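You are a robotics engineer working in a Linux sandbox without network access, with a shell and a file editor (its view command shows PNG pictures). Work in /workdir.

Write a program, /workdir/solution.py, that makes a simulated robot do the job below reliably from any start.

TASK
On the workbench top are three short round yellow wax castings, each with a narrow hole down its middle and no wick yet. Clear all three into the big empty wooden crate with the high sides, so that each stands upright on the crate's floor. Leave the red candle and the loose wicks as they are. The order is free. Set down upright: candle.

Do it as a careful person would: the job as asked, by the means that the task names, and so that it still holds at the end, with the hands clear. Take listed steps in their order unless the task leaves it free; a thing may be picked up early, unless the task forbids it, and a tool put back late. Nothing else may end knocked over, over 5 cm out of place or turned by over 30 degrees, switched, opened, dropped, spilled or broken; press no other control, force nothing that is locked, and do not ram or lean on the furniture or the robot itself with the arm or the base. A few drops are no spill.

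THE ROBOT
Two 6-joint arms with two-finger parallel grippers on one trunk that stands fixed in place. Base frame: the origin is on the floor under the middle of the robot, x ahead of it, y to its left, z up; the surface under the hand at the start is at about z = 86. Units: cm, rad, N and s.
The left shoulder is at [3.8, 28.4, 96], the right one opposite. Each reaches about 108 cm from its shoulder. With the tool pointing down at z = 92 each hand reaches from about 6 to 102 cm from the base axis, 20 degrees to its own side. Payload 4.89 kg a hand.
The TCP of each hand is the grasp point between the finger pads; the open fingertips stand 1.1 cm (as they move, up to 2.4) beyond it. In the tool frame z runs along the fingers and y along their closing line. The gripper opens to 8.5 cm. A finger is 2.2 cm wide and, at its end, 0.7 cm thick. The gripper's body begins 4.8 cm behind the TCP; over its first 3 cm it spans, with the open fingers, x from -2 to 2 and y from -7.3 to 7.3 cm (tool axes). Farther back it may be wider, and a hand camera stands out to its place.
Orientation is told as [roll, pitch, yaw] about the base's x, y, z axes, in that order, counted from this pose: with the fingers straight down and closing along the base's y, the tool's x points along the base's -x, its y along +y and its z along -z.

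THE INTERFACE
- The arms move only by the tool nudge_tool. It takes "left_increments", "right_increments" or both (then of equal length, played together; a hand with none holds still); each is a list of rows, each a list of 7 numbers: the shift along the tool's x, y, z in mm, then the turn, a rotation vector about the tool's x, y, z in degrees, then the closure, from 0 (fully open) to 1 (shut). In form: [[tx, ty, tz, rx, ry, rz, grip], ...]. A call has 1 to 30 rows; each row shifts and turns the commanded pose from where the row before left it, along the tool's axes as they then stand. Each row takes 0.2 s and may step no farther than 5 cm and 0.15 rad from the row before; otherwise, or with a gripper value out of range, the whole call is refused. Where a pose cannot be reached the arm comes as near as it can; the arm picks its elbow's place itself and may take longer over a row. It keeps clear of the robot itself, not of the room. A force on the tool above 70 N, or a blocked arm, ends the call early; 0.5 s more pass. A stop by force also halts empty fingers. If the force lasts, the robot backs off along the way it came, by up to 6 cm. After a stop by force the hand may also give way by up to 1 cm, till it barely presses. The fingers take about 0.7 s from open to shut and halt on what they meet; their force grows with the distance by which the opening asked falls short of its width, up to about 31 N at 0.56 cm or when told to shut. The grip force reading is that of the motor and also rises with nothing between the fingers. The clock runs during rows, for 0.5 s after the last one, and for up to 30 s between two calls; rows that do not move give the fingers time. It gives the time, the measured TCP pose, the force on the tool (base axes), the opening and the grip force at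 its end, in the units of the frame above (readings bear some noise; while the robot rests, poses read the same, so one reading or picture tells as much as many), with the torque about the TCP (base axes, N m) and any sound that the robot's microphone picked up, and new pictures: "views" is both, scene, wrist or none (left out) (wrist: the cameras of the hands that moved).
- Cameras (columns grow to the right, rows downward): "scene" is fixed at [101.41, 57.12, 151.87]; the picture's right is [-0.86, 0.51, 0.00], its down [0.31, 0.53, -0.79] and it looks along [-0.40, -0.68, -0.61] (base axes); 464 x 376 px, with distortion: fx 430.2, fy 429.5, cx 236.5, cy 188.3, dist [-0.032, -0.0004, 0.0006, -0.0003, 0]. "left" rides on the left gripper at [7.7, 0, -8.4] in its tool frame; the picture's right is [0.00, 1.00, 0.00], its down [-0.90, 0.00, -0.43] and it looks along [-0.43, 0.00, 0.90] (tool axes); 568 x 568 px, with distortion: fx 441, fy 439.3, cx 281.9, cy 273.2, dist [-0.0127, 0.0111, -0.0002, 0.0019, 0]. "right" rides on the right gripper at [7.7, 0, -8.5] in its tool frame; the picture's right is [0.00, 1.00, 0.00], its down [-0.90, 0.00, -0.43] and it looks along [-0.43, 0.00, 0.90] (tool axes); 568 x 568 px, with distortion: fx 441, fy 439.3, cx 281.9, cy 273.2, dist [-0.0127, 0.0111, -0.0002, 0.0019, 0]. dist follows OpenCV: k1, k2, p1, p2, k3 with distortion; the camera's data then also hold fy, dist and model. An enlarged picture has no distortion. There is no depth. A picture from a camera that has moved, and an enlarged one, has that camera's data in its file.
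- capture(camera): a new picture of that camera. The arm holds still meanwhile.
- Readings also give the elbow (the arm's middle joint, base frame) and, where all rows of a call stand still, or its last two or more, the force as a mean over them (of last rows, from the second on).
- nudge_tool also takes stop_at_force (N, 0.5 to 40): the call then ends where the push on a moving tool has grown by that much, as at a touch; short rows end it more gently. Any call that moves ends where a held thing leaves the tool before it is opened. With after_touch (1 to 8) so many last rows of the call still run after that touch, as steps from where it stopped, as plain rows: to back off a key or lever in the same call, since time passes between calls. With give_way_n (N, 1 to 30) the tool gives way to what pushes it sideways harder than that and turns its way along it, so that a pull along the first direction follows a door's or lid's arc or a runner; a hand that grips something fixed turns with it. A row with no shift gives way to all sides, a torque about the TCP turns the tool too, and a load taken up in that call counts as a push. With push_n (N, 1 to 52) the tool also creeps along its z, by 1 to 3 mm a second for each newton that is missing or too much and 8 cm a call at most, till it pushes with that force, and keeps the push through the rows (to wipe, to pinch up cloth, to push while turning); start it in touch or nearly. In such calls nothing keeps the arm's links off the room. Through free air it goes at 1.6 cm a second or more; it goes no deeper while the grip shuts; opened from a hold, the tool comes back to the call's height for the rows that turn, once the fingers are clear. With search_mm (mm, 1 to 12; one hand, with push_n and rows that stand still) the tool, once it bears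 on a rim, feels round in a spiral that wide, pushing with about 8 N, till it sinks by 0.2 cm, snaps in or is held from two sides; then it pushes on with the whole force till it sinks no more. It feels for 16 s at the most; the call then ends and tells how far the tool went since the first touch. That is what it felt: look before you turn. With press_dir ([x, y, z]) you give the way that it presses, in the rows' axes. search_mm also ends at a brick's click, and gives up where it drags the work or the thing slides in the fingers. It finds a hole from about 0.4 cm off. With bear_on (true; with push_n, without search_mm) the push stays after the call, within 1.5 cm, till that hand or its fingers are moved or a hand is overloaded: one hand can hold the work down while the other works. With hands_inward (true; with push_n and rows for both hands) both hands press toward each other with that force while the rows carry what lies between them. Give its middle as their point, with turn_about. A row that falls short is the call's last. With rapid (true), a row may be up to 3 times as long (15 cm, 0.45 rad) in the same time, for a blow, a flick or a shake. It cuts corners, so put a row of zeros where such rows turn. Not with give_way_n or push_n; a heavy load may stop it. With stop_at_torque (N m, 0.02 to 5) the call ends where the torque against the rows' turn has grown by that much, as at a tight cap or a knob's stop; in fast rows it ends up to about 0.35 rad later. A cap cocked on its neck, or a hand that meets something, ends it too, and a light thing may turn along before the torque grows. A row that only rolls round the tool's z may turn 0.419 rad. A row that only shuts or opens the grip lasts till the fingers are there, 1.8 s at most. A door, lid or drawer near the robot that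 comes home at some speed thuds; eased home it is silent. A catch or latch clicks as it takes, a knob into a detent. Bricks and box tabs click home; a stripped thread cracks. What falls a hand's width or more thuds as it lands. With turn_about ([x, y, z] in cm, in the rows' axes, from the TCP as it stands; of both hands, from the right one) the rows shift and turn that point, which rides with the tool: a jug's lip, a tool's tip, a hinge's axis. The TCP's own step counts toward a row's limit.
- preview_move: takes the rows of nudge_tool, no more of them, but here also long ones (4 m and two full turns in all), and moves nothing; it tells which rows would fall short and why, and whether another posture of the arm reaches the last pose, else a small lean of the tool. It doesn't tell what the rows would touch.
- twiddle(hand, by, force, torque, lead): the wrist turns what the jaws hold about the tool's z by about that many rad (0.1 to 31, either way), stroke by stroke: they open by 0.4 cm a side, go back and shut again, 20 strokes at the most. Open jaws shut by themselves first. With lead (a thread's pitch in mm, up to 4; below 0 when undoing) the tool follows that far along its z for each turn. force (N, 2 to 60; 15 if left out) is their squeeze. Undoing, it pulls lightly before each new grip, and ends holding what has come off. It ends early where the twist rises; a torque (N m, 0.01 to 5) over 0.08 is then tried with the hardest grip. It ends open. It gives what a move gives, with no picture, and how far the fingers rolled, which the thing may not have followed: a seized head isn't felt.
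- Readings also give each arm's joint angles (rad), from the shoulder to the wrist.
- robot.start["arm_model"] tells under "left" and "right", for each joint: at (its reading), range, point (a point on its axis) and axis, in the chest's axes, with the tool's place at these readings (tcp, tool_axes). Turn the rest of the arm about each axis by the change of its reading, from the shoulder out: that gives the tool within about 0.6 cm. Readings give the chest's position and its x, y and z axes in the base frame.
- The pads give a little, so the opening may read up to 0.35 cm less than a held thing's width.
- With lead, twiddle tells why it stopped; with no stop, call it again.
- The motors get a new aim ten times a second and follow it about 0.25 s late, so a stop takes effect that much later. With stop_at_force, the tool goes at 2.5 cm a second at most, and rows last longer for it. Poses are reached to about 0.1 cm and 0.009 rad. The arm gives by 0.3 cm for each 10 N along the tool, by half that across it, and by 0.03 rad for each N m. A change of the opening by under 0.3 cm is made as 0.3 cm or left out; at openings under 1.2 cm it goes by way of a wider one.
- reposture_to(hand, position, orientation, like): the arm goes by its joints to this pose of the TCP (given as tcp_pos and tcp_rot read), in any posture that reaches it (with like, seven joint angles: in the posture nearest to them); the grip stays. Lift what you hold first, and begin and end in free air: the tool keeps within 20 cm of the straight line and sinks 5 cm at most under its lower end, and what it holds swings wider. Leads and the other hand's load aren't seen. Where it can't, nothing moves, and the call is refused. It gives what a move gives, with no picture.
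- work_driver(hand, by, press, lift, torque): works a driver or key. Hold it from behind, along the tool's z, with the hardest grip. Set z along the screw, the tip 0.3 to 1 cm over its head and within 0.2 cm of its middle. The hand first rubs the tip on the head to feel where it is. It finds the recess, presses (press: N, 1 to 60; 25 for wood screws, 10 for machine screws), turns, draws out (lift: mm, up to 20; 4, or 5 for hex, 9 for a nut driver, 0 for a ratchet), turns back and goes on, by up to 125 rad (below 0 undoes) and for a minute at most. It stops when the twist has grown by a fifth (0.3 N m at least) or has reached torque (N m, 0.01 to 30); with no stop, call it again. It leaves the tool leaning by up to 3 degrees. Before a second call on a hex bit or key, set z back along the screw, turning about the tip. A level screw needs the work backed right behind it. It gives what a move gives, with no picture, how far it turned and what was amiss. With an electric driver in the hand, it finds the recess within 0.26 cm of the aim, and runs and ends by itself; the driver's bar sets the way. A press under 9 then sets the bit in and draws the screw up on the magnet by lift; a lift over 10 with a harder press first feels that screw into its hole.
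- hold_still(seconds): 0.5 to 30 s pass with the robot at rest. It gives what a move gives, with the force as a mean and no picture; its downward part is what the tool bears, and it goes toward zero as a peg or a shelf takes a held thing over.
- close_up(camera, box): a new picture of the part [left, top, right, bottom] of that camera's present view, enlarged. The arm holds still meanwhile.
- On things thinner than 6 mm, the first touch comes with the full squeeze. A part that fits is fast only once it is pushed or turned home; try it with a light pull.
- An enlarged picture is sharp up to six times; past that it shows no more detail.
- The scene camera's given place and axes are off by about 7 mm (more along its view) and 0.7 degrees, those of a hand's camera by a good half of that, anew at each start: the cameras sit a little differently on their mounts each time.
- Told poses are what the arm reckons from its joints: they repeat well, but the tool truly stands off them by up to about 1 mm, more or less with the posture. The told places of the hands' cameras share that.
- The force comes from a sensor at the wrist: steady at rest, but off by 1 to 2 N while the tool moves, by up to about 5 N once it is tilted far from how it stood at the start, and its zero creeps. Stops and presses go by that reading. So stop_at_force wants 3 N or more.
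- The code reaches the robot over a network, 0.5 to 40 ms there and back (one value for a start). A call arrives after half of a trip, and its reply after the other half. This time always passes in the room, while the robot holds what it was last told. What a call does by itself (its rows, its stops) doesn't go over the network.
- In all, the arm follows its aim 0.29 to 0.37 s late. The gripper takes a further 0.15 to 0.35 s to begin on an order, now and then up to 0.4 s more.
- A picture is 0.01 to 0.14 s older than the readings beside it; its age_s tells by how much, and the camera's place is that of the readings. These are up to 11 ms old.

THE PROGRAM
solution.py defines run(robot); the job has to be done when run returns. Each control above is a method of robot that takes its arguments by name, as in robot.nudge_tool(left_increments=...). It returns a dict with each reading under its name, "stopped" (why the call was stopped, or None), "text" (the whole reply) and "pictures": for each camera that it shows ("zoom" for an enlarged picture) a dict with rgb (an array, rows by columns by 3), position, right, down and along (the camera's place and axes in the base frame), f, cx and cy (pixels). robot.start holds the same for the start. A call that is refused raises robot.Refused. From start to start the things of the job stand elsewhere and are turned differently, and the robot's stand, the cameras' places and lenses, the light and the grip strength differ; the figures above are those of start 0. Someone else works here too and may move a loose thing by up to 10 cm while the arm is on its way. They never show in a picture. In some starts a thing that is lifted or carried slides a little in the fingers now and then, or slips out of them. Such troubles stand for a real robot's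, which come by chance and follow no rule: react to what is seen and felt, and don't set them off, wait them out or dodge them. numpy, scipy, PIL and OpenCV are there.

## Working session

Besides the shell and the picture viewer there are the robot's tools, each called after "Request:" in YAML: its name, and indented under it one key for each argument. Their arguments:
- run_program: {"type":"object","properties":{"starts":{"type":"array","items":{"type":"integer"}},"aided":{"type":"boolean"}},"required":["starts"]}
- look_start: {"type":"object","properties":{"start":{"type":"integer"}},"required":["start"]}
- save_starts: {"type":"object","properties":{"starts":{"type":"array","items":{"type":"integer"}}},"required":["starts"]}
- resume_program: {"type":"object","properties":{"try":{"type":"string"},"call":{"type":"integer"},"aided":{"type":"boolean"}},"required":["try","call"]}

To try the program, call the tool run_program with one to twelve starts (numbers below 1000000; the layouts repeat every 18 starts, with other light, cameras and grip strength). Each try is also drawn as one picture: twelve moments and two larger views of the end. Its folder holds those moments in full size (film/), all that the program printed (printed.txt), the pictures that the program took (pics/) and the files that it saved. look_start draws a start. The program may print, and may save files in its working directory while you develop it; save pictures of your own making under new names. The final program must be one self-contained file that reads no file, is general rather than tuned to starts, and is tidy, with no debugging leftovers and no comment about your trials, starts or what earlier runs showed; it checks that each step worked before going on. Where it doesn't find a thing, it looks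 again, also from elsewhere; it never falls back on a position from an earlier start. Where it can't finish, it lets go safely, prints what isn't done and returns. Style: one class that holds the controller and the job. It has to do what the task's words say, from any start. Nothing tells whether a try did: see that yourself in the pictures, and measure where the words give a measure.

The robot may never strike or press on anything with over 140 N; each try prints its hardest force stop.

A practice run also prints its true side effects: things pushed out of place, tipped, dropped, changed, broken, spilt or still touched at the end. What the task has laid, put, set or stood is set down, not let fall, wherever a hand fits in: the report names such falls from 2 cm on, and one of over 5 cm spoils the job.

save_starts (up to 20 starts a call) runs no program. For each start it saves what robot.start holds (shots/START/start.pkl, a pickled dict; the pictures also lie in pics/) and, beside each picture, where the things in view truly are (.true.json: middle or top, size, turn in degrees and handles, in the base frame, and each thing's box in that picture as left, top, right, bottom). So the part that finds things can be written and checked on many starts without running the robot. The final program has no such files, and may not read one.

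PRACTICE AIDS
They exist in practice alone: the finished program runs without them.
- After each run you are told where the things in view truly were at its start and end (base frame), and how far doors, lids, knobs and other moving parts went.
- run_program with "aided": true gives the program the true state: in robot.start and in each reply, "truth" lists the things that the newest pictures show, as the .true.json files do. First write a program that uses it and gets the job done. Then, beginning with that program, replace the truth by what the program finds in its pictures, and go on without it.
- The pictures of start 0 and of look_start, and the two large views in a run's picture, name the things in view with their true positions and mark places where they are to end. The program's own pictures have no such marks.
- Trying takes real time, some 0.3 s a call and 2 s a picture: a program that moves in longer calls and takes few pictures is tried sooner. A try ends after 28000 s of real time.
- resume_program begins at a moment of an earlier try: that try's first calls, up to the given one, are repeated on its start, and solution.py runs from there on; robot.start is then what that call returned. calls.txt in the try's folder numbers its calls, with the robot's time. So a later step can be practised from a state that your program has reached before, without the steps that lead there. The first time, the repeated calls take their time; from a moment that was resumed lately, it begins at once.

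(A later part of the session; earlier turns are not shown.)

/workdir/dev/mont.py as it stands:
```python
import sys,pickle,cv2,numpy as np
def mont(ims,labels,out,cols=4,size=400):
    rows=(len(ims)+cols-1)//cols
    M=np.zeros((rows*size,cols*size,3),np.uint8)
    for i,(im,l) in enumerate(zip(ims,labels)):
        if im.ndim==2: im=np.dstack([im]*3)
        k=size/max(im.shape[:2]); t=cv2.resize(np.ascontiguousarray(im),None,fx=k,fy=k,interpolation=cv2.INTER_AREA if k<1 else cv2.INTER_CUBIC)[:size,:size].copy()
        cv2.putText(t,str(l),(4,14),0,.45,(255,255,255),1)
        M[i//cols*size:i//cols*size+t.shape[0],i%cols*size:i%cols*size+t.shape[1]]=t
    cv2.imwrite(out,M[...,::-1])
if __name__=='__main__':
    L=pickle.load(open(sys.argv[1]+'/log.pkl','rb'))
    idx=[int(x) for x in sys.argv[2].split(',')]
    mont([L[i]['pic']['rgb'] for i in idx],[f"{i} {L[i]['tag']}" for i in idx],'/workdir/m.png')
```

```bash
cd /workdir/dev && sed -n 760,1100p core.py
```

```text
                old.gone = self.casting_match(view, old.middle[None], old.axis[None], 0.5)[0] < 0.4
        for new in found:
            if new.fit > 0.6 and self.visible_share(view, new) > 0.7:
                for old in self.castings:
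                    old.gone |= norm(old.middle - new.middle) < 3.2
                self.remember(new.middle, new.axis, known=stands(new) and not self.upset)
        self.castings = [casting for casting in self.castings if not casting.gone]

    def remember(self, middle, axis, known, handled=False, perch=0.0):
        """Notes a casting. If it is known which end is its top, the axis points there."""
        self.castings.append(SimpleNamespace(middle=middle, axis=axis, perch=perch, known=known,
                                             handled=handled, gone=False, seen=self.now["clock"]))
        return self.castings[-1]

    def survey(self):
        """Looks over the middle of the bench, and farther out while something is missing."""
        self.forget_clutter()
        for box in filter(None, (self.crate, self.tray)):
            box.quality = 0
        for count, (x, y, distance) in enumerate(SCAN):
            if count >= 3 and self.crate and self.crate.quality and len(self.castings) >= COUNT:
                break
            wander = min(self.setbacks, 3) * self.random.uniform(-3, 3, 2)
            if self.aim(np.array([x + wander[0], y + wander[1], BENCH]), distance):
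                self.look(boxes=True)
        if not (self.crate and self.crate.quality):
            raise Trouble("the crate was not found")
        if self.crate.share < 0.8 and self.aim(np.array([*self.crate.pose[:2], BENCH]), 44):
            self.look(boxes=True)
        self.surveyed = True

    def enlarge(self, view, point):
        """A close-up of what a view shows around a point."""
        centre = np.array(self.project(view, point))
        half = 4.5 * view.f / norm(point - view.position)
        box = np.clip([*(centre - half), *(centre + half)], 0, min(view.rgb.shape[:2]) - 1)
        picture = self.robot.close_up(camera=self.hand, box=[int(edge) for edge in box])["pictures"]["zoom"]
        return self.develop(self.hand, picture, view.black, 2.0)

    def inspect(self, casting):
        """Looks at a casting from four sides: how it rests, what is near it, and which end is its top."""
        first = self.random.uniform(0, np.pi / 2) if stands(casting) else heading_of(casting.axis)
        views, close_ups = [], []
        for heading in first + np.arange(4) * np.pi / 2:
            if self.aim(casting.middle, 25, 0.65, heading + np.array([-0.35, 0, 0.35]), casting):
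                views.append(self.look())
                close_ups.append(self.enlarge(views[-1], casting.middle))
        if len(views) > 1:
            casting = self.locate(casting, views)
        if casting:
            self.find_top(casting, close_ups)

    def locate(self, casting, views):
        """Replaces a casting by what several views show in its place, resting in any way."""
        starts = product((0, 1.5), (casting.axis, UP, unit(UP + casting.axis), unit(UP - 0.99 * casting.axis)))
        middle, axis, _ = max((self.fit_free(views, casting.middle + rise * UP, axis, 0.7, 0.25, 0.3)
                               for rise, axis in starts), key=lambda result: result[2])
        self.castings = [c for c in self.castings if c is not casting and norm(c.middle - middle) > 3.2]
        if sorted(self.casting_match(view, middle[None], axis[None], 0.5)[0] for view in views)[-2] < 0.5:
            return None
        up = np.sign(axis[2]) if abs(axis[2]) > 0.97 else axis[2] * (abs(axis[2]) > 0.2)
        (rested,), (axis,) = self.resting(np.array([[*middle[:2], heading_of(axis)]]), up)
        perch = middle[2] - rested[2] if middle[2] - rested[2] > 0.8 else 0.0
        if perch:
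            self.empty |= (norm((CELLS - middle)[..., :2]) < 9) & (CELLS[..., 2] > BENCH + perch)
            self.map_clutter()
        return self.remember(rested + perch * UP, axis, False, casting.handled, perch)

    def find_top(self, casting, close_ups):
        """Points a casting's axis at its dished end; in doubt, upward."""
        evidence = DISH / 3 * casting.axis[2]
        for view in close_ups:
            facing = casting.axis @ unit(view.position - casting.middle)
            depth = self.hole_depth(view, casting) if 0.4 < abs(facing) < 0.9 else None
            if depth is not None:
                evidence += np.sign(facing) * np.clip(depth - DISH / 2, -0.6 * DISH, 0.6 * DISH)
        casting.axis, casting.known = casting.axis * np.copysign(1, evidence), True

    # ------------------------------------------------------------------ planning

    def convenience(self, hand, poses):
        """Favours the working hand, little motion and a slack arm; after setbacks, also chance."""
        posture = self.posture(hand, poses)
        move = posture.poses - self.pose(hand)
        effort = 0.4 * (hand != self.hand) + 0.08 * np.abs(move[:, 3]) + 0.04 * np.minimum(norm(move[:, :2]), 6)
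        chance = 0.15 * min(self.setbacks, 4) * (not self.held) * self.random.random(len(poses))
        return chance - effort - 0.02 * np.maximum(posture.strain + 6, 0)

    @staticmethod
    def grip_poses(pads, yaw, lean):
        """Poses with the middle of the finger pads at these points."""
        return np.c_[pads - 0.42 * orientation(yaw, lean)[..., 2], yaw, lean]

    def grips(self, casting):
        """Ways to take a casting: across it, or by its ends if it lies level."""
        lengthwise, up = heading_of(casting.axis) + np.array([0, np.pi]), abs(casting.axis[2])
        if up > 0.99:
            families = [(YAWS, 2 * RADIUS, 0, (0.9, 1.4, 2.0))]
        else:
            families = [(lengthwise, 2 * RADIUS, shift, (0.5, 0.9)) for shift in (-1.0, -0.2, 0.6, 1.4)]
        if up < 0.01:
            families.append((lengthwise + np.pi / 2, HEIGHT, 0, (0.5, 0.9)))
        for hand, (yaws, width, shift, lifts), slack in product(HANDS, families, (2.1, 1.3)):
            yaw, lean, lift = combinations(yaws, LEANS, lifts)
            poses = self.grip_poses(casting.middle + shift * casting.axis + np.outer(lift, UP), yaw, lean)
            leeway = self.leeway(hand, poses, [width + slack, width], casting)
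            merit = (np.minimum(leeway, 1) + self.convenience(hand, poses) + 0.6 * slack
                     - 0.6 * lift - 0.2 * abs(shift - 0.6) - np.abs(lean - BEST_LEAN))
            for one_lean in np.unique(lean[leeway > 0.25]):
                best = np.where((lean == one_lean) & (leeway > 0.25), merit, -np.inf).argmax()
                yield SimpleNamespace(casting=casting, hand=hand, pose=poses[best], width=width,
                                      opening=width + slack, merit=merit[best])

    @staticmethod
    def hold_of(grip):
        """How a grip will hold its casting, in the tool frame."""
        axes = orientation(*grip.pose[3:])
        return SimpleNamespace(middle=(grip.casting.middle - grip.pose[:3]) @ axes * [1, 0, 1],
                               axis=grip.casting.axis @ axes, width=grip.width, opening=grip.opening,
                               origin=grip.casting.middle[:2], stood=grip.casting.axis[2] > 0.5)

    def crate_spots(self):
        x, y = combinations(np.linspace(-12, 12, 13), np.linspace(-6, 6, 7))
        pose = self.crate.pose
        return pose[:2] + np.outer(x, level(pose[2])[:2]) + np.outer(y, level(pose[2] + np.pi / 2)[:2])

    def bench_spots(self):
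        """The roomiest places where the bench was seen to be bare."""
        spots = CELLS[20:90:3, 24:97:3, 0].reshape(-1, 3)
        bareness = self.bareness(spots) * (self.floor(spots) == BENCH)
        best = np.argsort(-np.minimum(bareness, 10) + 0.03 * np.abs(spots[:, 1]))[:60]
        return spots[best[bareness[best] > 4], :2]

    def plan_put(self, hand, hold, spots, upright=True):
        """The best way to stand a held casting on one of these spots, or to lay it
        there so that it can then be stood up; None if there is none."""
        tilt = np.arccos(np.clip((orientation(0, LEANS) @ hold.axis)[:, 2], -1, 1))
        misfit = tilt if upright else np.abs(tilt - np.pi / 2)
        gap = self.room(np.c_[spots, np.full(len(spots), BENCH + 2)]) - (RADIUS if upright else HEIGHT / 2)
        spot, option, yaw = combinations(np.flatnonzero(gap > 0.8), np.flatnonzero(misfit < 0.22), YAWS[::2])
        if not len(spot):
            return None
        offset, axis = self.carried(hold, np.c_[np.zeros((len(yaw), 3)), yaw, LEANS[option]])
        middle = np.c_[spots[spot], self.floor(spots[spot]) + half_height(axis)]
        poses = np.c_[middle - offset, yaw, LEANS[option]]
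        leeway = self.leeway(hand, poses, [hold.width, hold.opening])
        if not upright:
            lean = np.full(len(yaw), STANDING_UP)
            again = self.grip_poses(middle + 0.6 * axis + 0.9 * UP, heading_of(axis), lean)
            leeway = np.minimum(leeway, np.max([self.leeway(h, again, [6.0]) for h in HANDS], 0) - 0.4)
        merit = (np.minimum(leeway, 1.8) + 0.3 * np.minimum(gap[spot], 5) - 5 * misfit[option]
                 + self.convenience(hand, poses) + 0.02 * np.minimum(norm(spots[spot] - hold.origin), 70))
        best = np.where(leeway > 0.25, merit, -np.inf).argmax()
        return poses[best] if leeway[best] > 0.25 else None

    def destinations(self):
        """Where a casting may go, in order: standing in the crate, standing on the bench, lying."""
        crate, bench = self.crate_spots(), self.bench_spots()
        return [(crate, True), (bench, True), (bench, False), (crate, False)]

    def plan_pick(self, castings):
        """The grip that brings one of these castings farthest toward standing in the crate."""
        grips = sorted((grip for c in castings for grip in self.grips(c)), key=lambda grip: -grip.merit)
        for rank, (spots, upright) in enumerate(self.destinations()):
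            tried = set()
            for grip in grips:
                hold = self.hold_of(grip)
                kind = (grip.hand, *np.round(hold.axis, 2), *np.round(hold.middle))
                if kind in tried or (rank and grip.casting.axis[2] > 0.5):
                    continue
                tried.add(kind)
                others, self.castings = self.castings, [c for c in self.castings if c is not grip.casting]
                pose = self.plan_put(grip.hand, hold, spots, upright)
                self.castings = others
                if pose is not None:
                    return grip
        return None

    # ----------------------------------------------------------------- the job

    def pick(self, grip):
        """Comes down on a casting in stages, looking at each, and grips it if it has stayed put."""
        casting = grip.casting
        self.work_with(grip.hand)
        self.rise()
        self.jaws(grip.opening)
        planned, grip.pose = casting.middle, self.posture(grip.hand, grip.pose).poses
        hover = raised(grip.pose, 11.5)
        hover[:3] += 13 * np.sin(grip.pose[4]) * level(grip.pose[3])
        self.travel(self.aloft(grip.hand, hover))
        for height in (RISE - 1, 0, None):
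            self.look()
            shift = casting.middle - planned
            planned, grip.pose[:3] = casting.middle, grip.pose[:3] + shift
            if casting.gone or norm(shift) > 1 or self.leeway(grip.hand, grip.pose[None], [grip.opening], casting) < 0.1:
                return self.rise()
            if height:
                self.travel(raised(grip.pose, height))
            elif height == 0 and self.follow([grip.pose], 1.0, stop_at_force=6):
                raise Trouble("the fingers met something on the way down")
        grip.pose = self.pose(grip.hand)
        self.jaws(0)
        if abs(self.now[grip.hand + "_opening"] - grip.width) > 0.5:
            self.jaws(grip.opening)
            raise Trouble("the fingers did not close on the casting")
        self.held, self.trim = self.hold_of(grip), 0.0
        self.castings = [other for other in self.castings if other is not casting]

    def plan_delivery(self, destinations):
        for spots, upright in destinations:
            pose = self.plan_put(self.hand, self.held, spots, upright)
            if pose is not None:
                return pose
        raise Trouble("no free place for the casting was found")

    def take_to(self, destinations):
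        """Carries the held casting to the first destination with room, looks, and sets it down."""
        self.travel(self.aloft(self.hand, self.plan_delivery(destinations)))
        self.look()
        pose = self.plan_delivery(destinations)
        self.travel(self.aloft(self.hand, pose))
        self.set_down(pose)

    def deliver(self, grip):
        """Lifts the held casting and takes it to its place, or back if it has slid to the fingertips."""
        self.rise()
        self.look()
        middle, _ = self.carried(self.held, grip.pose)
        if grip.pose[2] - middle[2] > 3.3 and self.regrips < 3:
            self.regrips += 1
            self.set_down(raised(grip.pose, grip.casting.middle[2] - middle[2]))
        else:
            self.take_to(self.destinations())

    def set_down(self, pose):
        """Lowers the held casting from above this pose until it bears, lets go, and looks whether it stays."""
        pose = self.posture(self.hand, pose).poses
        for _ in range(3):
            heights = np.minimum([RISE, 1.5, -3.5], self.pose(self.hand)[2] - pose[2])
            touched = self.follow(raised(pose, heights), np.array([0.5, 0.5, 0.3]), stop_at_force=4)
            self.look()
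            middle, axis = self.carried(self.held, self.pose(self.hand))
            if touched and middle[2] - half_height(axis) - self.floor(middle[None])[0] < 1.2:
                break
        else:
            raise Trouble("the casting did not come to rest on the floor")
        hold, self.held = self.held, None
        self.jaws(hold.opening)
        axis = np.sign(axis[2]) * UP if abs(axis[2]) > 0.5 else unit(axis * [1, 1, 0])
        middle[2] = self.floor(middle[None])[0] + half_height(axis)
        casting = self.remember(middle, axis, known=hold.stood, handled=True)
        self.rise()
        self.look()
        if casting.gone:
            self.upset = True
            raise Trouble("the casting did not stay as it was set down")
        if self.cleared(casting):
            self.setbacks = self.regrips = 0

    def cleared(self, casting):
        """Whether a casting has been set down upright in the crate."""
        return bool(casting.handled and casting.known and casting.axis[2] > 0.99 and self.in_crate(casting.middle))

    def step(self):
        """Does the next thing that needs doing; tells whether the job is done."""
        loose = [casting for casting in self.castings if not self.cleared(casting)]
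        if self.held:
            self.take_to(list(product((self.held.origin[None], self.bench_spots()), (True, False))))
        elif not self.surveyed:
            self.survey()
        elif len(self.castings) - len(loose) >= COUNT:
            return self.confirm()
        elif not loose:
            raise Trouble("a casting is missing")
        elif any(not casting.known for casting in loose):
            self.inspect(next(casting for casting in loose if not casting.known))
        elif grip := self.plan_pick(loose):
            self.pick(grip)
            if self.held:
                self.deliver(grip)
        else:
            print("Looking closer: no safe grip was found.")
            self.setbacks, self.trim = self.setbacks + 1, min(self.trim + 0.35, 1.75)
            self.inspect(loose[self.setbacks % len(loose)])
        return False

    def confirm(self):
        """Makes sure from above, with the hands clear, that all castings stand in the crate."""
        began = self.now["clock"]
        targets = [(np.array([*self.crate.pose[:2], BENCH]), 44)]
        for point, distance in targets + [(c.middle, 32) for c in self.castings if self.cleared(c)]:
            if self.aim(point, distance):
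                self.look(boxes=True)
            if sum(self.cleared(c) and c.seen > began for c in self.castings) >= COUNT:
                return True
        raise Trouble("not all castings were seen standing in the crate")

    def let_go(self):
        """Leaves a held casting on the first thing under it and takes the hand away."""
        if self.held:
            pose = self.pose(self.hand)
            self.follow([raised(pose, BENCH + 2.6 - pose[2])], 0.4, stop_at_force=4)
            opening, self.held = self.held.opening, None
            self.jaws(opening)
        if self.hand:
            self.rise()

    def run(self):
        for _ in range(STEPS):
            try:
                if self.step():
                    print("All three castings stand upright in the crate.")
                    return
            except (Trouble, self.robot.Refused) as trouble:
                print(f"Looking again: {trouble}.")
                self.surveyed = False
                self.setbacks += 1
            if self.setbacks > PATIENCE:
                break
        with suppress(Trouble, self.robot.Refused):
            self.let_go()
        cleared = sum(map(self.cleared, self.castings))
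        print(f"Not done: {cleared} of the {COUNT} castings were set upright in the crate, "
              "and the job could not be finished and confirmed.")


def run(robot):
    CastingJob(robot).run()
```

```bash
cd /workdir/dev && ls; cat build.sh wrap.txt x_drop.txt lg.sh ed.py rp.py v.py t15.py; ls ../runs
```

```text
aided1.py
build.sh
common.py
core.py
core_008.py
core_009.py
ed.py
fit.py
lg.sh
mont.py
p1.py
p2.txt
perc.py
rp.py
t1.py
t10.py
t11.py
t12.py
t13.py
t14.py
t15.py
t16.py
t17.py
t2.py
t3.py
t4.py
t5.py
t6.py
t7.py
t8.py
t9.py
v.py
wrap.txt
x_block.txt
x_drop.txt
#!/bin/sh
# usage: build.sh [extra.txt]  -> dev solution;  build.sh final -> core only
cd /workdir/dev
if [ "$1" = final ]; then cp core.py ../solution.py; exit; fi
python3 - "$1" <<'P'
import sys
w=open('wrap.txt').read()
if sys.argv[1]: w=w.replace('#EXTRA',open(sys.argv[1]).read())
open('../solution.py','w').write(open('core.py').read()+w)
P


# ---- development logging (not part of the final program)
import pickle, builtins, traceback, time
LOGF = open('log.txt', 'w'); PICS = []
def log(*a): builtins.print(*a, file=LOGF, flush=True)
def print(*a): log('PRINT', *a); builtins.print(*a)
def r1(x, n=1): return np.round(np.asarray(x, float), n).tolist()
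def pp(p): return r1(p[:3]) + r1(np.degrees(p[3:]), 0)
class Dev(CastingJob):
    def follow(s, w, step=4.0, **o):
        try: return super().follow(w, step, **o)
        finally:
            h = s.hand; log('  go', h, pp(np.array(w)[-1]), 'at', pp(s.pose(h)), 'F', r1(s.now[h+'_contact_force']), 'op', s.now[h+'_opening'], s.now['stopped'] or '', s.now.get('sound') or '', 't', s.now['clock'])
    def jaws(s, w):
        super().jaws(w); log('  jaws', round(w, 1), s.now[s.hand+'_opening'], s.now[s.hand+'_gripper_force'], r1(s.now[s.hand+'_contact_force']))
    def develop(s, cam, pic, *a):
        PICS.append(dict(tag=getattr(s, 'doing', ''), cam=cam, pic=pic, truth=s.now.get('truth'), read={k: v for k, v in s.now.items() if k.startswith(('left', 'right', 'clock'))}))
        return super().develop(cam, pic, *a)
    def look(s, boxes=False):
        v = super().look(boxes)
        log(' LOOK', len(PICS)-1, [(r1(c.middle), r1(c.axis), 'KP'[s.cleared(c)] if c.known else '?', '*' if c.seen == s.now['clock'] else '') for c in s.castings],
            ('held', r1(s.held.middle), r1(s.held.axis, 2)) if s.held else '', [(r1(b.pose[:2]), round(np.degrees(b.pose[2])), r1([b.fit, b.share], 2)) for b in (s.crate, s.tray) if b] if boxes else '')
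        if s.now.get('truth'): log('   truth', [(t['centre'], t['tilt']) for t in s.now['truth'] if t['name'] == 'unwicked candle'])
        return v
    def locate(s, c, vs):
        n = super().locate(c, vs); log('  LOCATE', len(vs), n and (r1(n.middle), r1(n.axis, 2), round(n.perch, 1)), [(t['centre'], t['tilt']) for t in s.now.get('truth', []) if t['name'] == 'unwicked candle' and norm(t['centre'] - c.middle) < 4]); return n
    def inspect(s, c): log('INSPECT', r1(c.middle), r1(c.axis)); s.doing = 'top'; super().inspect(c)
    def hole_depth(s, v, c):
        d = super().hole_depth(v, c); log('  DEPTH', d and round(d, 2), 'facing', r1(c.axis @ unit(v.position - c.middle))); return d
    def pick(s, g):
        log('PICK', g.hand, pp(g.pose), round(g.opening, 1), 'merit', round(g.merit, 2), 'leeway', r1(s.leeway(g.hand, g.pose[None], [g.opening, g.width], g.casting), 2)); s.doing = 'pick'; return super().pick(g)
    def deliver(s, g): log('DELIVER'); s.doing = 'deliver'; return super().deliver(g)
    def set_down(s, p): log('SET', pp(p), 'leeway', r1(s.leeway(s.hand, p[None], [s.held.opening, s.held.width]), 2)); s.doing = 'set'; return super().set_down(p)
    def survey(s): log('SURVEY'); s.doing = 'survey'; return super().survey()
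    def find_top(s, c, z): super().find_top(c, z); log('  top ->', r1(c.axis))
    def confirm(s): log('CONFIRM'); s.doing = 'confirm'; return super().confirm()
#EXTRA
def run(robot):
    j = Dev(robot); t = time.process_time()
    try: j.run()
    except Exception: log(traceback.format_exc()); raise
    finally:
        log('END clock', j.now['clock'], 'cpu', round(time.process_time() - t)); pickle.dump(PICS, open('log.pkl', 'wb'))
_route, _nudge = Dev.route, Dev.nudge
def route(s, a, b):
    if not hasattr(s, 'rng'): s.rng = np.random.default_rng(int(s.robot.start['pictures']['scene']['rgb'].sum())); s.drops = 0
    s.armed = bool(s.held) and norm(a[:2] - b[:2]) > 25 and s.drops < 2 and not any(not stands(c) for c in s.castings) and abs(s.held.axis[2]) > .6 and s.held.origin[0] > 76
    return _route(s, a, b)
def nudge(s, rows, **o):
    if getattr(s, 'armed', False) and len(rows) > 5:
        s.armed = False; s.drops += 1; k = s.rng.integers(0, len(rows) - 2)
        R = [[*map(float, r), 1.0 if i < k else 0.3] for i, r in enumerate(rows[:k + 3])]
        s.now.update(s.robot.nudge_tool(**{s.hand + '_increments': R})); _nudge(s, [[0] * 6])
        log('DROP at', pp(s.pose(s.hand))); return
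    return _nudge(s, rows, **o)
Dev.route, Dev.nudge = route, nudge
#!/bin/sh
# brief log
grep "^PICK\|^SET\|^PRINT\|INSPECT\|LOCATE\|DEPTH\|top ->\|^END\|^SURVEY\|Trace\|Error\|^DROP" /workdir/runs/$1/log.txt | cut -c1-150
def edit(pairs,f='/workdir/dev/core.py'):
    s=open(f).read()
    for a,b in pairs:
        assert s.count(a)==1,(s.count(a),a)
        s=s.replace(a,b)
    open(f,'w').write(s)
def swap(a,b,new,f='/workdir/dev/core.py'):
    s=open(f).read(); i=s.index(a); k=s.index(b,i); open(f,'w').write(s[:i]+new+s[k:])
# replay perception of a run up to a picture index; draw the clutter map
from t3 import *
import re
def replay(run,upto,each=None,since=0):
    L=pickle.load(open(f'/workdir/runs/{run}/log.pkl','rb')); j=job('start%d'%(int(run.split('start')[1])%18)); j.L=L
    for line in open(f'/workdir/runs/{run}/log.txt'):
        if line.startswith('SURVEY'):
            j.forget_clutter()
            for b in filter(None,(j.crate,j.tray)): b.quality=0
        m=re.match(r' LOOK (\d+)',line)
        if not m: continue
        i=int(m[1]); e=L[i]
        if i>upto: break
        if i<since: continue
        j.hand=e['cam']; j.robot.capture=lambda camera:{**e['read'],'pictures':{camera:e['pic']}}
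        h=re.search(r"'held', (\[.*?\]), (\[.*?\])",line)
        j.held=NS(middle=np.array(eval(h[1])),axis=unit(np.array(eval(h[2]))),width=3.7) if h else None
        v=j.look(boxes=e['tag'] in('survey','confirm'))
        if each: each(j,i,v)
    return j
def mapim(j):
    H=np.where(j.clutter<0,np.arange(1,11),0).max(2); im=np.zeros((*H.shape,3),'u1'); im[j.empty[...,0]]=(40,70,40); im[H>0]=np.c_[60+19*H[H>0],19*H[H>0],0*H[H>0]]
    im=cv2.resize(im,None,fx=5,fy=5,interpolation=0); P=lambda p:(int((p[1]+60.5)*5),int((p[0]-9.5)*5))
    for c in j.castings: cv2.circle(im,P(c.middle),9,(0,255,255),1)
    for b in filter(None,(j.crate,j.tray)):
        p=b.pose; c=[P(p[:2]+s*b.shape.half[0]*level(p[2])[:2]+t*b.shape.half[1]*level(p[2]+np.pi/2)[:2]) for s,t in((1,1),(1,-1),(-1,-1),(-1,1))]; cv2.polylines(im,[np.array(c)],True,(255,255,255))
    return cv2.resize(im[::-1,::-1],(568,568),interpolation=3)
def waxim(v): return (np.clip((v.maps[...,0]-.45)*2,0,1)*255*(.5+.5*v.maps[...,2])).astype('u1')
def rgb(v): return np.clip(v.rgb*1.4,0,255).astype('u1')
# usage: v.py RUN idx,idx,... [size]
from common import *
L=pickle.load(open('/workdir/runs/'+sys.argv[1]+'/log.pkl','rb')); I=[int(x) for x in sys.argv[2].split(',')]
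mont([np.clip(L[i]['pic']['rgb']*1.4,0,255).astype('u1') for i in I],[f"{i} {L[i]['tag']}" for i in I],'/workdir/m.png',4,int(sys.argv[3]) if len(sys.argv)>3 else 380)
from rp import *
run=sys.argv[1]; I=[int(x) for x in sys.argv[2].split(',')]; A=[];B=[];C=[]
def each(j,i,v):
    if i in I: A.append(rgb(v)); B.append(waxim(v)); C.append(mapim(j))
replay(run,max(I),each,int(sys.argv[3]) if len(sys.argv)>3 else 0); mont(A+B+C,I*3,'/workdir/m.png',len(I),340)
002_start0
003_start1
003_start2
003_start3
003_start4
003_start5
003_start6
004_start0
004_start10
004_start12
004_start15
004_start6
004_start7
004_start8
004_start9
005_start6
006_start0
006_start5
006_start6
006_start8
007_start5
008_start0
008_start16
008_start5
008_start8
009_start1
009_start17
009_start2
009_start5
010_start3
010_start4
010_start7
010_start9
011_start3
011_start4
011_start7
011_start9
```

```bash
cd /workdir/dev && head -75 ../runs/011_start9/log.txt | cut -c1-230
```

```text
SURVEY
  go right [56.9, -24.2, 117.1, 0.0, 0.0] at [56.9, -24.2, 117.1, 0.0, 0.0] F [0.0, 0.0, 0.0] op 8.5   t 0.0
  go right [68.0, -44.0, 118.0, 0.0, 0.0] at [68.0, -44.0, 118.0, -0.0, 0.0] F [-0.6, -0.4, 0.7] op 8.5   t 2.0
  go right [68.0, -44.0, 118.0, 0.0, 0.0] at [68.0, -44.0, 118.0, -0.0, 0.0] F [-0.6, -0.4, 0.7] op 8.5   t 2.0
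  go left [54.7, 12.2, 114.1, -0.0, -0.0] at [54.7, 12.2, 114.1, -0.0, -0.0] F [0.3, 0.1, 0.0] op 8.5   t 2.0
  jaws 8.5 8.5 0.1 [0.3, 0.1, 0.0]
  go left [54.7, 12.2, 114.1, -0.0, -0.0] at [54.7, 12.2, 114.1, -0.0, -0.0] F [0.3, 0.1, 0.0] op 8.5   t 2.0
  go left [42.3, 0.0, 119.4, -0.0, 20.0] at [42.4, -0.0, 119.4, 0.0, 20.0] F [-0.6, 0.6, 0.1] op 8.5   t 3.7
  go left [42.3, 0.0, 119.4, -0.0, 20.0] at [42.4, -0.0, 119.4, 0.0, 20.0] F [-0.6, 0.6, 0.1] op 8.5   t 3.7
 LOOK 0 []  [([32.6, -4.1], 90, [0.93, 1.0])]
   truth [([81.8, -2.0, 89.0], 0), ([81.4, -7.6, 89.0], 0), ([81.0, -13.2, 89.0], 0)]
  go left [42.4, -0.0, 119.4, 0.0, 20.0] at [42.4, -0.0, 119.4, 0.0, 20.0] F [-0.6, 0.6, 0.1] op 8.5   t 3.7
  jaws 8.5 8.5 0.0 [-0.6, 0.6, 0.1]
  go left [42.4, -0.0, 119.4, 0.0, 20.0] at [42.4, -0.0, 119.4, 0.0, 20.0] F [-0.6, 0.6, 0.1] op 8.5   t 3.7
  go left [64.8, 3.3, 115.4, 50.0, 20.0] at [64.8, 3.3, 115.4, 50.0, 20.0] F [0.3, 0.6, 0.0] op 8.5   t 6.2
  go left [64.8, 3.3, 115.4, 50.0, 20.0] at [64.8, 3.3, 115.4, 50.0, 20.0] F [0.3, 0.6, 0.0] op 8.5   t 6.2
 LOOK 1 [([81.6, -7.8, 89.0], [0.0, 0.0, 1.0], 'K', '*')]  [([32.6, -4.1], 90, [0.93, 1.0]), ([78.9, -8.7], 88, [1.31, 0.59])]
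   truth [([81.8, -2.0, 89.0], 0), ([81.4, -7.6, 89.0], 0), ([81.0, -13.2, 89.0], 0)]
  go left [64.8, 3.3, 115.4, 50.0, 20.0] at [64.8, 3.3, 115.4, 50.0, 20.0] F [0.3, 0.6, 0.0] op 8.5   t 6.2
  jaws 8.5 8.5 0.1 [0.3, 0.6, 0.0]
  go left [64.8, 3.3, 115.4, 50.0, 20.0] at [64.8, 3.3, 115.4, 50.0, 20.0] F [0.3, 0.6, 0.0] op 8.5   t 6.2
  go left [83.2, 3.3, 109.4, 130.0, 20.0] at [83.2, 3.2, 109.4, 130.0, 20.0] F [0.8, 0.7, 0.5] op 8.5   t 9.7
  go left [83.2, 3.3, 109.4, 130.0, 20.0] at [83.2, 3.2, 109.4, 130.0, 20.0] F [0.8, 0.7, 0.5] op 8.5   t 9.7
 LOOK 2 [([81.5, -7.9, 89.0], [0.0, 0.0, 1.0], 'K', '*'), ([81.9, -2.1, 89.0], [0.0, 0.0, 1.0], 'K', '*'), ([81.0, -13.5, 89.0], [0.0, 0.0, 1.0], 'K', '*')]  [([32.6, -4.1], 90, [0.93, 1.0]), ([79.3, -8.9], 88, [1.23, 0.89])]
   truth [([81.8, -2.0, 89.0], 0), ([81.4, -7.6, 89.0], 0), ([81.0, -13.2, 89.0], 0)]
PICK right [80.9, -13.6, 90.7, 230.0, 30.0] 5.8 merit 0.48 leeway [1.05]
  go left [83.2, 3.2, 109.4, 130.0, 20.0] at [83.2, 3.2, 109.4, 130.0, 20.0] F [0.8, 0.7, 0.5] op 8.5   t 9.7
  go left [68.0, 44.0, 118.0, 0.0, 0.0] at [68.0, 44.0, 117.9, -0.0, -1.0] F [0.2, -0.2, 0.1] op 8.5   t 15.2
  go left [68.0, 44.0, 118.0, 0.0, 0.0] at [68.0, 44.0, 117.9, -0.0, -1.0] F [0.2, -0.2, 0.1] op 8.5   t 15.2
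  go right [68.0, -44.0, 118.0, -0.0, 0.0] at [68.0, -44.0, 118.0, -0.0, 0.0] F [0.1, -0.2, 0.1] op 8.5   t 15.2
  jaws 5.8 5.81 0.1 [0.1, -0.3, 0.3]
  go right [68.0, -44.0, 118.0, -0.0, 0.0] at [68.0, -44.0, 118.0, -0.0, 0.0] F [0.1, -0.3, 0.3] op 5.81   t 16.4
  go right [76.7, -18.6, 102.2, -130.0, 30.0] at [76.6, -18.6, 102.2, -130.0, 30.0] F [-0.2, -0.7, -1.3] op 5.81   t 20.9
  go right [76.7, -18.6, 102.2, -130.0, 30.0] at [76.6, -18.6, 102.2, -130.0, 30.0] F [-0.2, -0.7, -1.3] op 5.81   t 20.9
 LOOK 3 [([81.4, -7.4, 89.0], [0.0, 0.0, 1.0], 'K', '*'), ([81.8, -1.8, 89.0], [0.0, 0.0, 1.0], 'K', '*'), ([81.0, -13.0, 89.0], [0.0, 0.0, 1.0], 'K', '*')]  
   truth [([81.8, -2.0, 89.0], 0), ([81.4, -7.6, 89.0], 0), ([81.0, -13.2, 89.0], 0)]
  go right [76.6, -18.6, 102.2, -130.0, 30.0] at [76.6, -18.6, 102.2, -130.0, 30.0] F [-0.2, -0.7, -1.3] op 5.81   t 20.9
PICK right [81.7, -1.8, 90.3, 140.0, 10.0] 5.8 merit -0.07 leeway [0.31]
  go right [76.6, -18.6, 102.2, -130.0, 30.0] at [76.6, -18.6, 102.2, -130.0, 30.0] F [-0.2, -0.7, -1.3] op 5.81   t 20.9
  jaws 5.8 5.81 0.2 [-0.2, -0.7, -1.3]
  go right [76.6, -18.6, 102.2, -130.0, 30.0] at [76.6, -18.6, 102.2, -130.0, 30.0] F [-0.2, -0.7, -1.3] op 5.81   t 20.9
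  go right [80.0, -0.3, 101.8, 140.0, 10.0] at [80.0, -0.3, 101.8, 140.0, 10.0] F [-0.6, -0.1, 0.2] op 5.84   t 31.0
  go right [80.0, -0.3, 101.8, 140.0, 10.0] at [80.0, -0.3, 101.8, 140.0, 10.0] F [-0.6, -0.1, 0.2] op 5.84   t 31.0
 LOOK 4 [([81.4, -7.6, 89.0], [0.0, 0.0, 1.0], 'K', '*'), ([81.8, -1.9, 89.0], [0.0, 0.0, 1.0], 'K', '*'), ([81.1, -13.2, 89.0], [0.0, 0.0, 1.0], 'K', '*')]  
   truth [([81.8, -2.0, 89.0], 0), ([81.4, -7.6, 89.0], 0), ([81.0, -13.2, 89.0], 0)]
  go right [80.0, -0.3, 101.8, 140.0, 10.0] at [80.0, -0.3, 101.8, 140.0, 10.0] F [-0.6, -0.1, 0.2] op 5.84   t 31.0
PICK right [81.1, -13.2, 90.3, 40.0, 0.0] 5.8 merit 0.05 leeway [0.35]
  go right [80.0, -0.3, 101.8, 140.0, 10.0] at [80.0, -0.3, 101.8, 140.0, 10.0] F [-0.6, -0.1, 0.2] op 5.84   t 31.0
  jaws 5.8 5.84 0.0 [-0.6, -0.1, 0.2]
  go right [80.0, -0.3, 101.8, 140.0, 10.0] at [80.0, -0.3, 101.8, 140.0, 10.0] F [-0.6, -0.1, 0.2] op 5.84   t 31.0
  go right [81.1, -13.2, 101.8, 40.0, 0.0] at [81.0, -13.2, 101.8, 40.0, -0.0] F [-0.3, 0.1, 0.1] op 5.84   t 35.3
  go right [81.1, -13.2, 101.8, 40.0, 0.0] at [81.0, -13.2, 101.8, 40.0, -0.0] F [-0.3, 0.1, 0.1] op 5.84   t 35.3
 LOOK 5 [([81.5, -7.6, 89.0], [0.0, 0.0, 1.0], 'K', '*'), ([81.8, -1.9, 89.0], [0.0, 0.0, 1.0], 'K', ''), ([81.1, -13.2, 89.0], [0.0, 0.0, 1.0], 'K', '*')]  
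   truth [([81.8, -2.0, 89.0], 0), ([81.4, -7.6, 89.0], 0), ([81.0, -13.2, 89.0], 0)]
  go right [81.0, -13.2, 101.8, 40.0, -0.0] at [81.0, -13.2, 101.8, 40.0, -0.0] F [-0.3, 0.1, 0.1] op 5.84   t 35.3
  go right [81.1, -13.2, 99.0, 40.0, 0.0] at [81.0, -13.3, 99.0, 40.0, -0.0] F [0.5, -0.1, 0.3] op 5.84   t 36.6
  go right [81.1, -13.2, 95.3, 40.0, 0.0] at [81.1, -13.2, 95.3, 40.0, -0.0] F [0.0, -0.3, 0.7] op 5.81   t 37.6
 LOOK 6 [([81.5, -7.6, 89.0], [0.0, 0.0, 1.0], 'K', '*'), ([81.8, -1.9, 89.0], [0.0, 0.0, 1.0], 'K', ''), ([81.0, -13.1, 89.0], [0.0, 0.0, 1.0], 'K', '*')]  
   truth [([81.8, -2.0, 89.0], 0), ([81.4, -7.6, 89.0], 0), ([81.0, -13.2, 89.0], 0)]
  go right [81.1, -13.2, 99.0, 40.0, -0.0] at [81.0, -13.2, 99.0, 40.0, 0.0] F [-0.6, 0.2, -0.1] op 5.84   t 38.9
PICK right [81.0, -12.9, 90.2, 100.0, 40.0] 5.8 merit 1.21 leeway [0.9]
  go right [81.0, -13.2, 99.0, 40.0, 0.0] at [81.0, -13.2, 99.0, 40.0, 0.0] F [-0.6, 0.2, -0.1] op 5.84   t 38.9
  jaws 5.8 5.84 0.0 [-0.6, 0.2, -0.1]
  go right [81.0, -13.2, 99.0, 40.0, 0.0] at [81.0, -13.2, 99.0, 40.0, 0.0] F [-0.6, 0.2, -0.1] op 5.84   t 38.9
  go right [78.0, -5.4, 101.7, 100.0, 40.0] at [78.0, -5.4, 101.8, 100.0, 40.0] F [-1.5, -0.3, 1.6] op 5.84   t 42.2
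  go right [78.0, -5.4, 101.7, 100.0, 40.0] at [78.0, -5.4, 101.8, 100.0, 40.0] F [-1.5, -0.3, 1.6] op 5.84   t 42.2
 LOOK 7 [([81.5, -7.6, 89.0], [0.0, 0.0, 1.0], 'K', '*'), ([81.8, -1.8, 89.0], [0.0, 0.0, 1.0], 'K', '*'), ([81.0, -13.2, 89.0], [0.0, 0.0, 1.0], 'K', '*')]  
   truth [([81.8, -2.0, 89.0], 0), ([81.4, -7.6, 89.0], 0), ([81.0, -13.2, 89.0], 0)]
  go right [78.0, -5.4, 101.8, 100.0, 40.0] at [78.0, -5.4, 101.8, 100.0, 40.0] F [-1.5, -0.3, 1.6] op 5.84   t 42.2
  go right [81.0, -12.9, 99.1, 100.0, 40.0] at [81.0, -13.0, 99.2, 100.0, 40.0] F [-1.6, 0.1, 1.7] op 5.84   t 43.7
  go right [81.0, -12.9, 95.2, 100.0, 40.0] at [81.0, -12.9, 95.1, 100.0, 40.0] F [-1.9, 0.0, 2.0] op 5.84   t 44.9
 LOOK 8 [([81.5, -7.6, 89.0], [0.0, 0.0, 1.0], 'K', ''), ([81.8, -1.8, 89.0], [0.0, 0.0, 1.0], 'K', ''), ([81.0, -13.2, 89.0], [0.0, 0.0, 1.0], 'K', '*')]  
   truth [([81.8, -2.0, 89.0], 0), ([81.4, -7.6, 89.0], 0), ([81.0, -13.2, 89.0], 0)]
  go right [81.0, -12.9, 99.1, 100.0, 40.0] at [81.0, -12.9, 99.1, 100.0, 40.0] F [-1.4, 0.6, 1.1] op 5.84   t 46.0
PICK right [81.0, -13.4, 90.2, 270.0, 30.0] 5.8 merit 0.7 leeway [0.38]
```

```bash
cd /workdir/dev && cat t3.py common.py | head -60
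```

```text
from common import *
import time
from types import SimpleNamespace as NS
from core import *
def job(n):
    st=int(n.split('start')[1]); S=pickle.load(open(f'/workdir/shots/{st}/start.pkl','rb')); return CastingJob(NS(start=S))
def setcrate(j,e):
    c=crate(e)
    if c: j.crate=NS(shape=CRATE,pose=np.array([*c['top'][:2],np.radians(c['yaw'])]))
if __name__=='__main__':
  ims=[]
  for n,L in logs():
    j=job(n); out=[]
    for tag in('survey','hover','pre','around','placed'):
        E=[]
        for e in L:
            if e['tag']!=tag: continue
            j.now.update(e['read']); h=e['cam']; v=j.develop(h,e['pic']); tcp,R=j.tool(h)
            c=min([np.array(t['centre']) for t in cands(e) if t['tilt']<10],key=lambda c:np.linalg.norm(c-tcp-[0,0,-1]-({'hover':13,'pre':5}.get(tag,0))*R[:,2]))-[0,0,.025]
            x,sc=j.climb(lambda x:j.casting_match(v,x,np.tile(UP,(len(x),1))),c,[.2,.2,.3],12)
            E.append([(x-c)@v.right,(x-c)@v.down,(x-c)@v.along,sc])
        out.append('%5.2f %5.2f %5.2f|%.2f'%(*np.mean(E,0)[:3],np.min(E,0)[3]))
    print(n[4:].ljust(8),'  '.join(out))
    if n in('004_start9','004_start12'):
        for tag in('survey','around','gripped','high'):
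            e=[e for e in L if e['tag']==tag][0]; j.now.update(e['read']); v=j.develop(e['cam'],e['pic']); im=np.clip(v.rgb*1.5,0,255).astype('u1'); im[...,2][v.maps[...,2]<.5]+=70; ims.append(im)
  mont(ims,range(8),'/workdir/m.png',4,350)
import pickle,glob,cv2,numpy as np,sys
sys.path.insert(0,'/workdir/dev'); sys.path.insert(0,'/workdir')
from mont import mont
def proj(p,P):
    P=np.asarray(P,float)-p['position']
    zz=P@p['along'];x=P@p['right']/zz;y=P@p['down']/zz
    k1,k2,p1,p2,k3=p['dist'];r2=x*x+y*y;f=1+k1*r2+k2*r2*r2
    return np.stack([p['f']*(x*f+2*p1*x*y+p2*(r2+2*x*x))+p['cx'],p['fy']*(y*f+p1*(r2+2*y*y)+2*p2*x*y)+p['cy']],-1)
def logs(pat='00[2-4]_*'):
    for d in sorted(glob.glob('/workdir/runs/'+pat)):
        if d.endswith('003_start5'): continue
        yield d.split('/')[-1],pickle.load(open(d+'/log.pkl','rb'))
def cands(e): return [t for t in e['truth'] if t['name']=='unwicked candle']
def crate(e):
    c=[t for t in e['truth'] if t['name']=='wax crate' and 'top' in t]
    return c[0] if c else None
```

```bash
cd /workdir/dev && python3 t15.py 011_start9 1,2,3,4 2>&1 | tail -3
```

```text
(no output)
```

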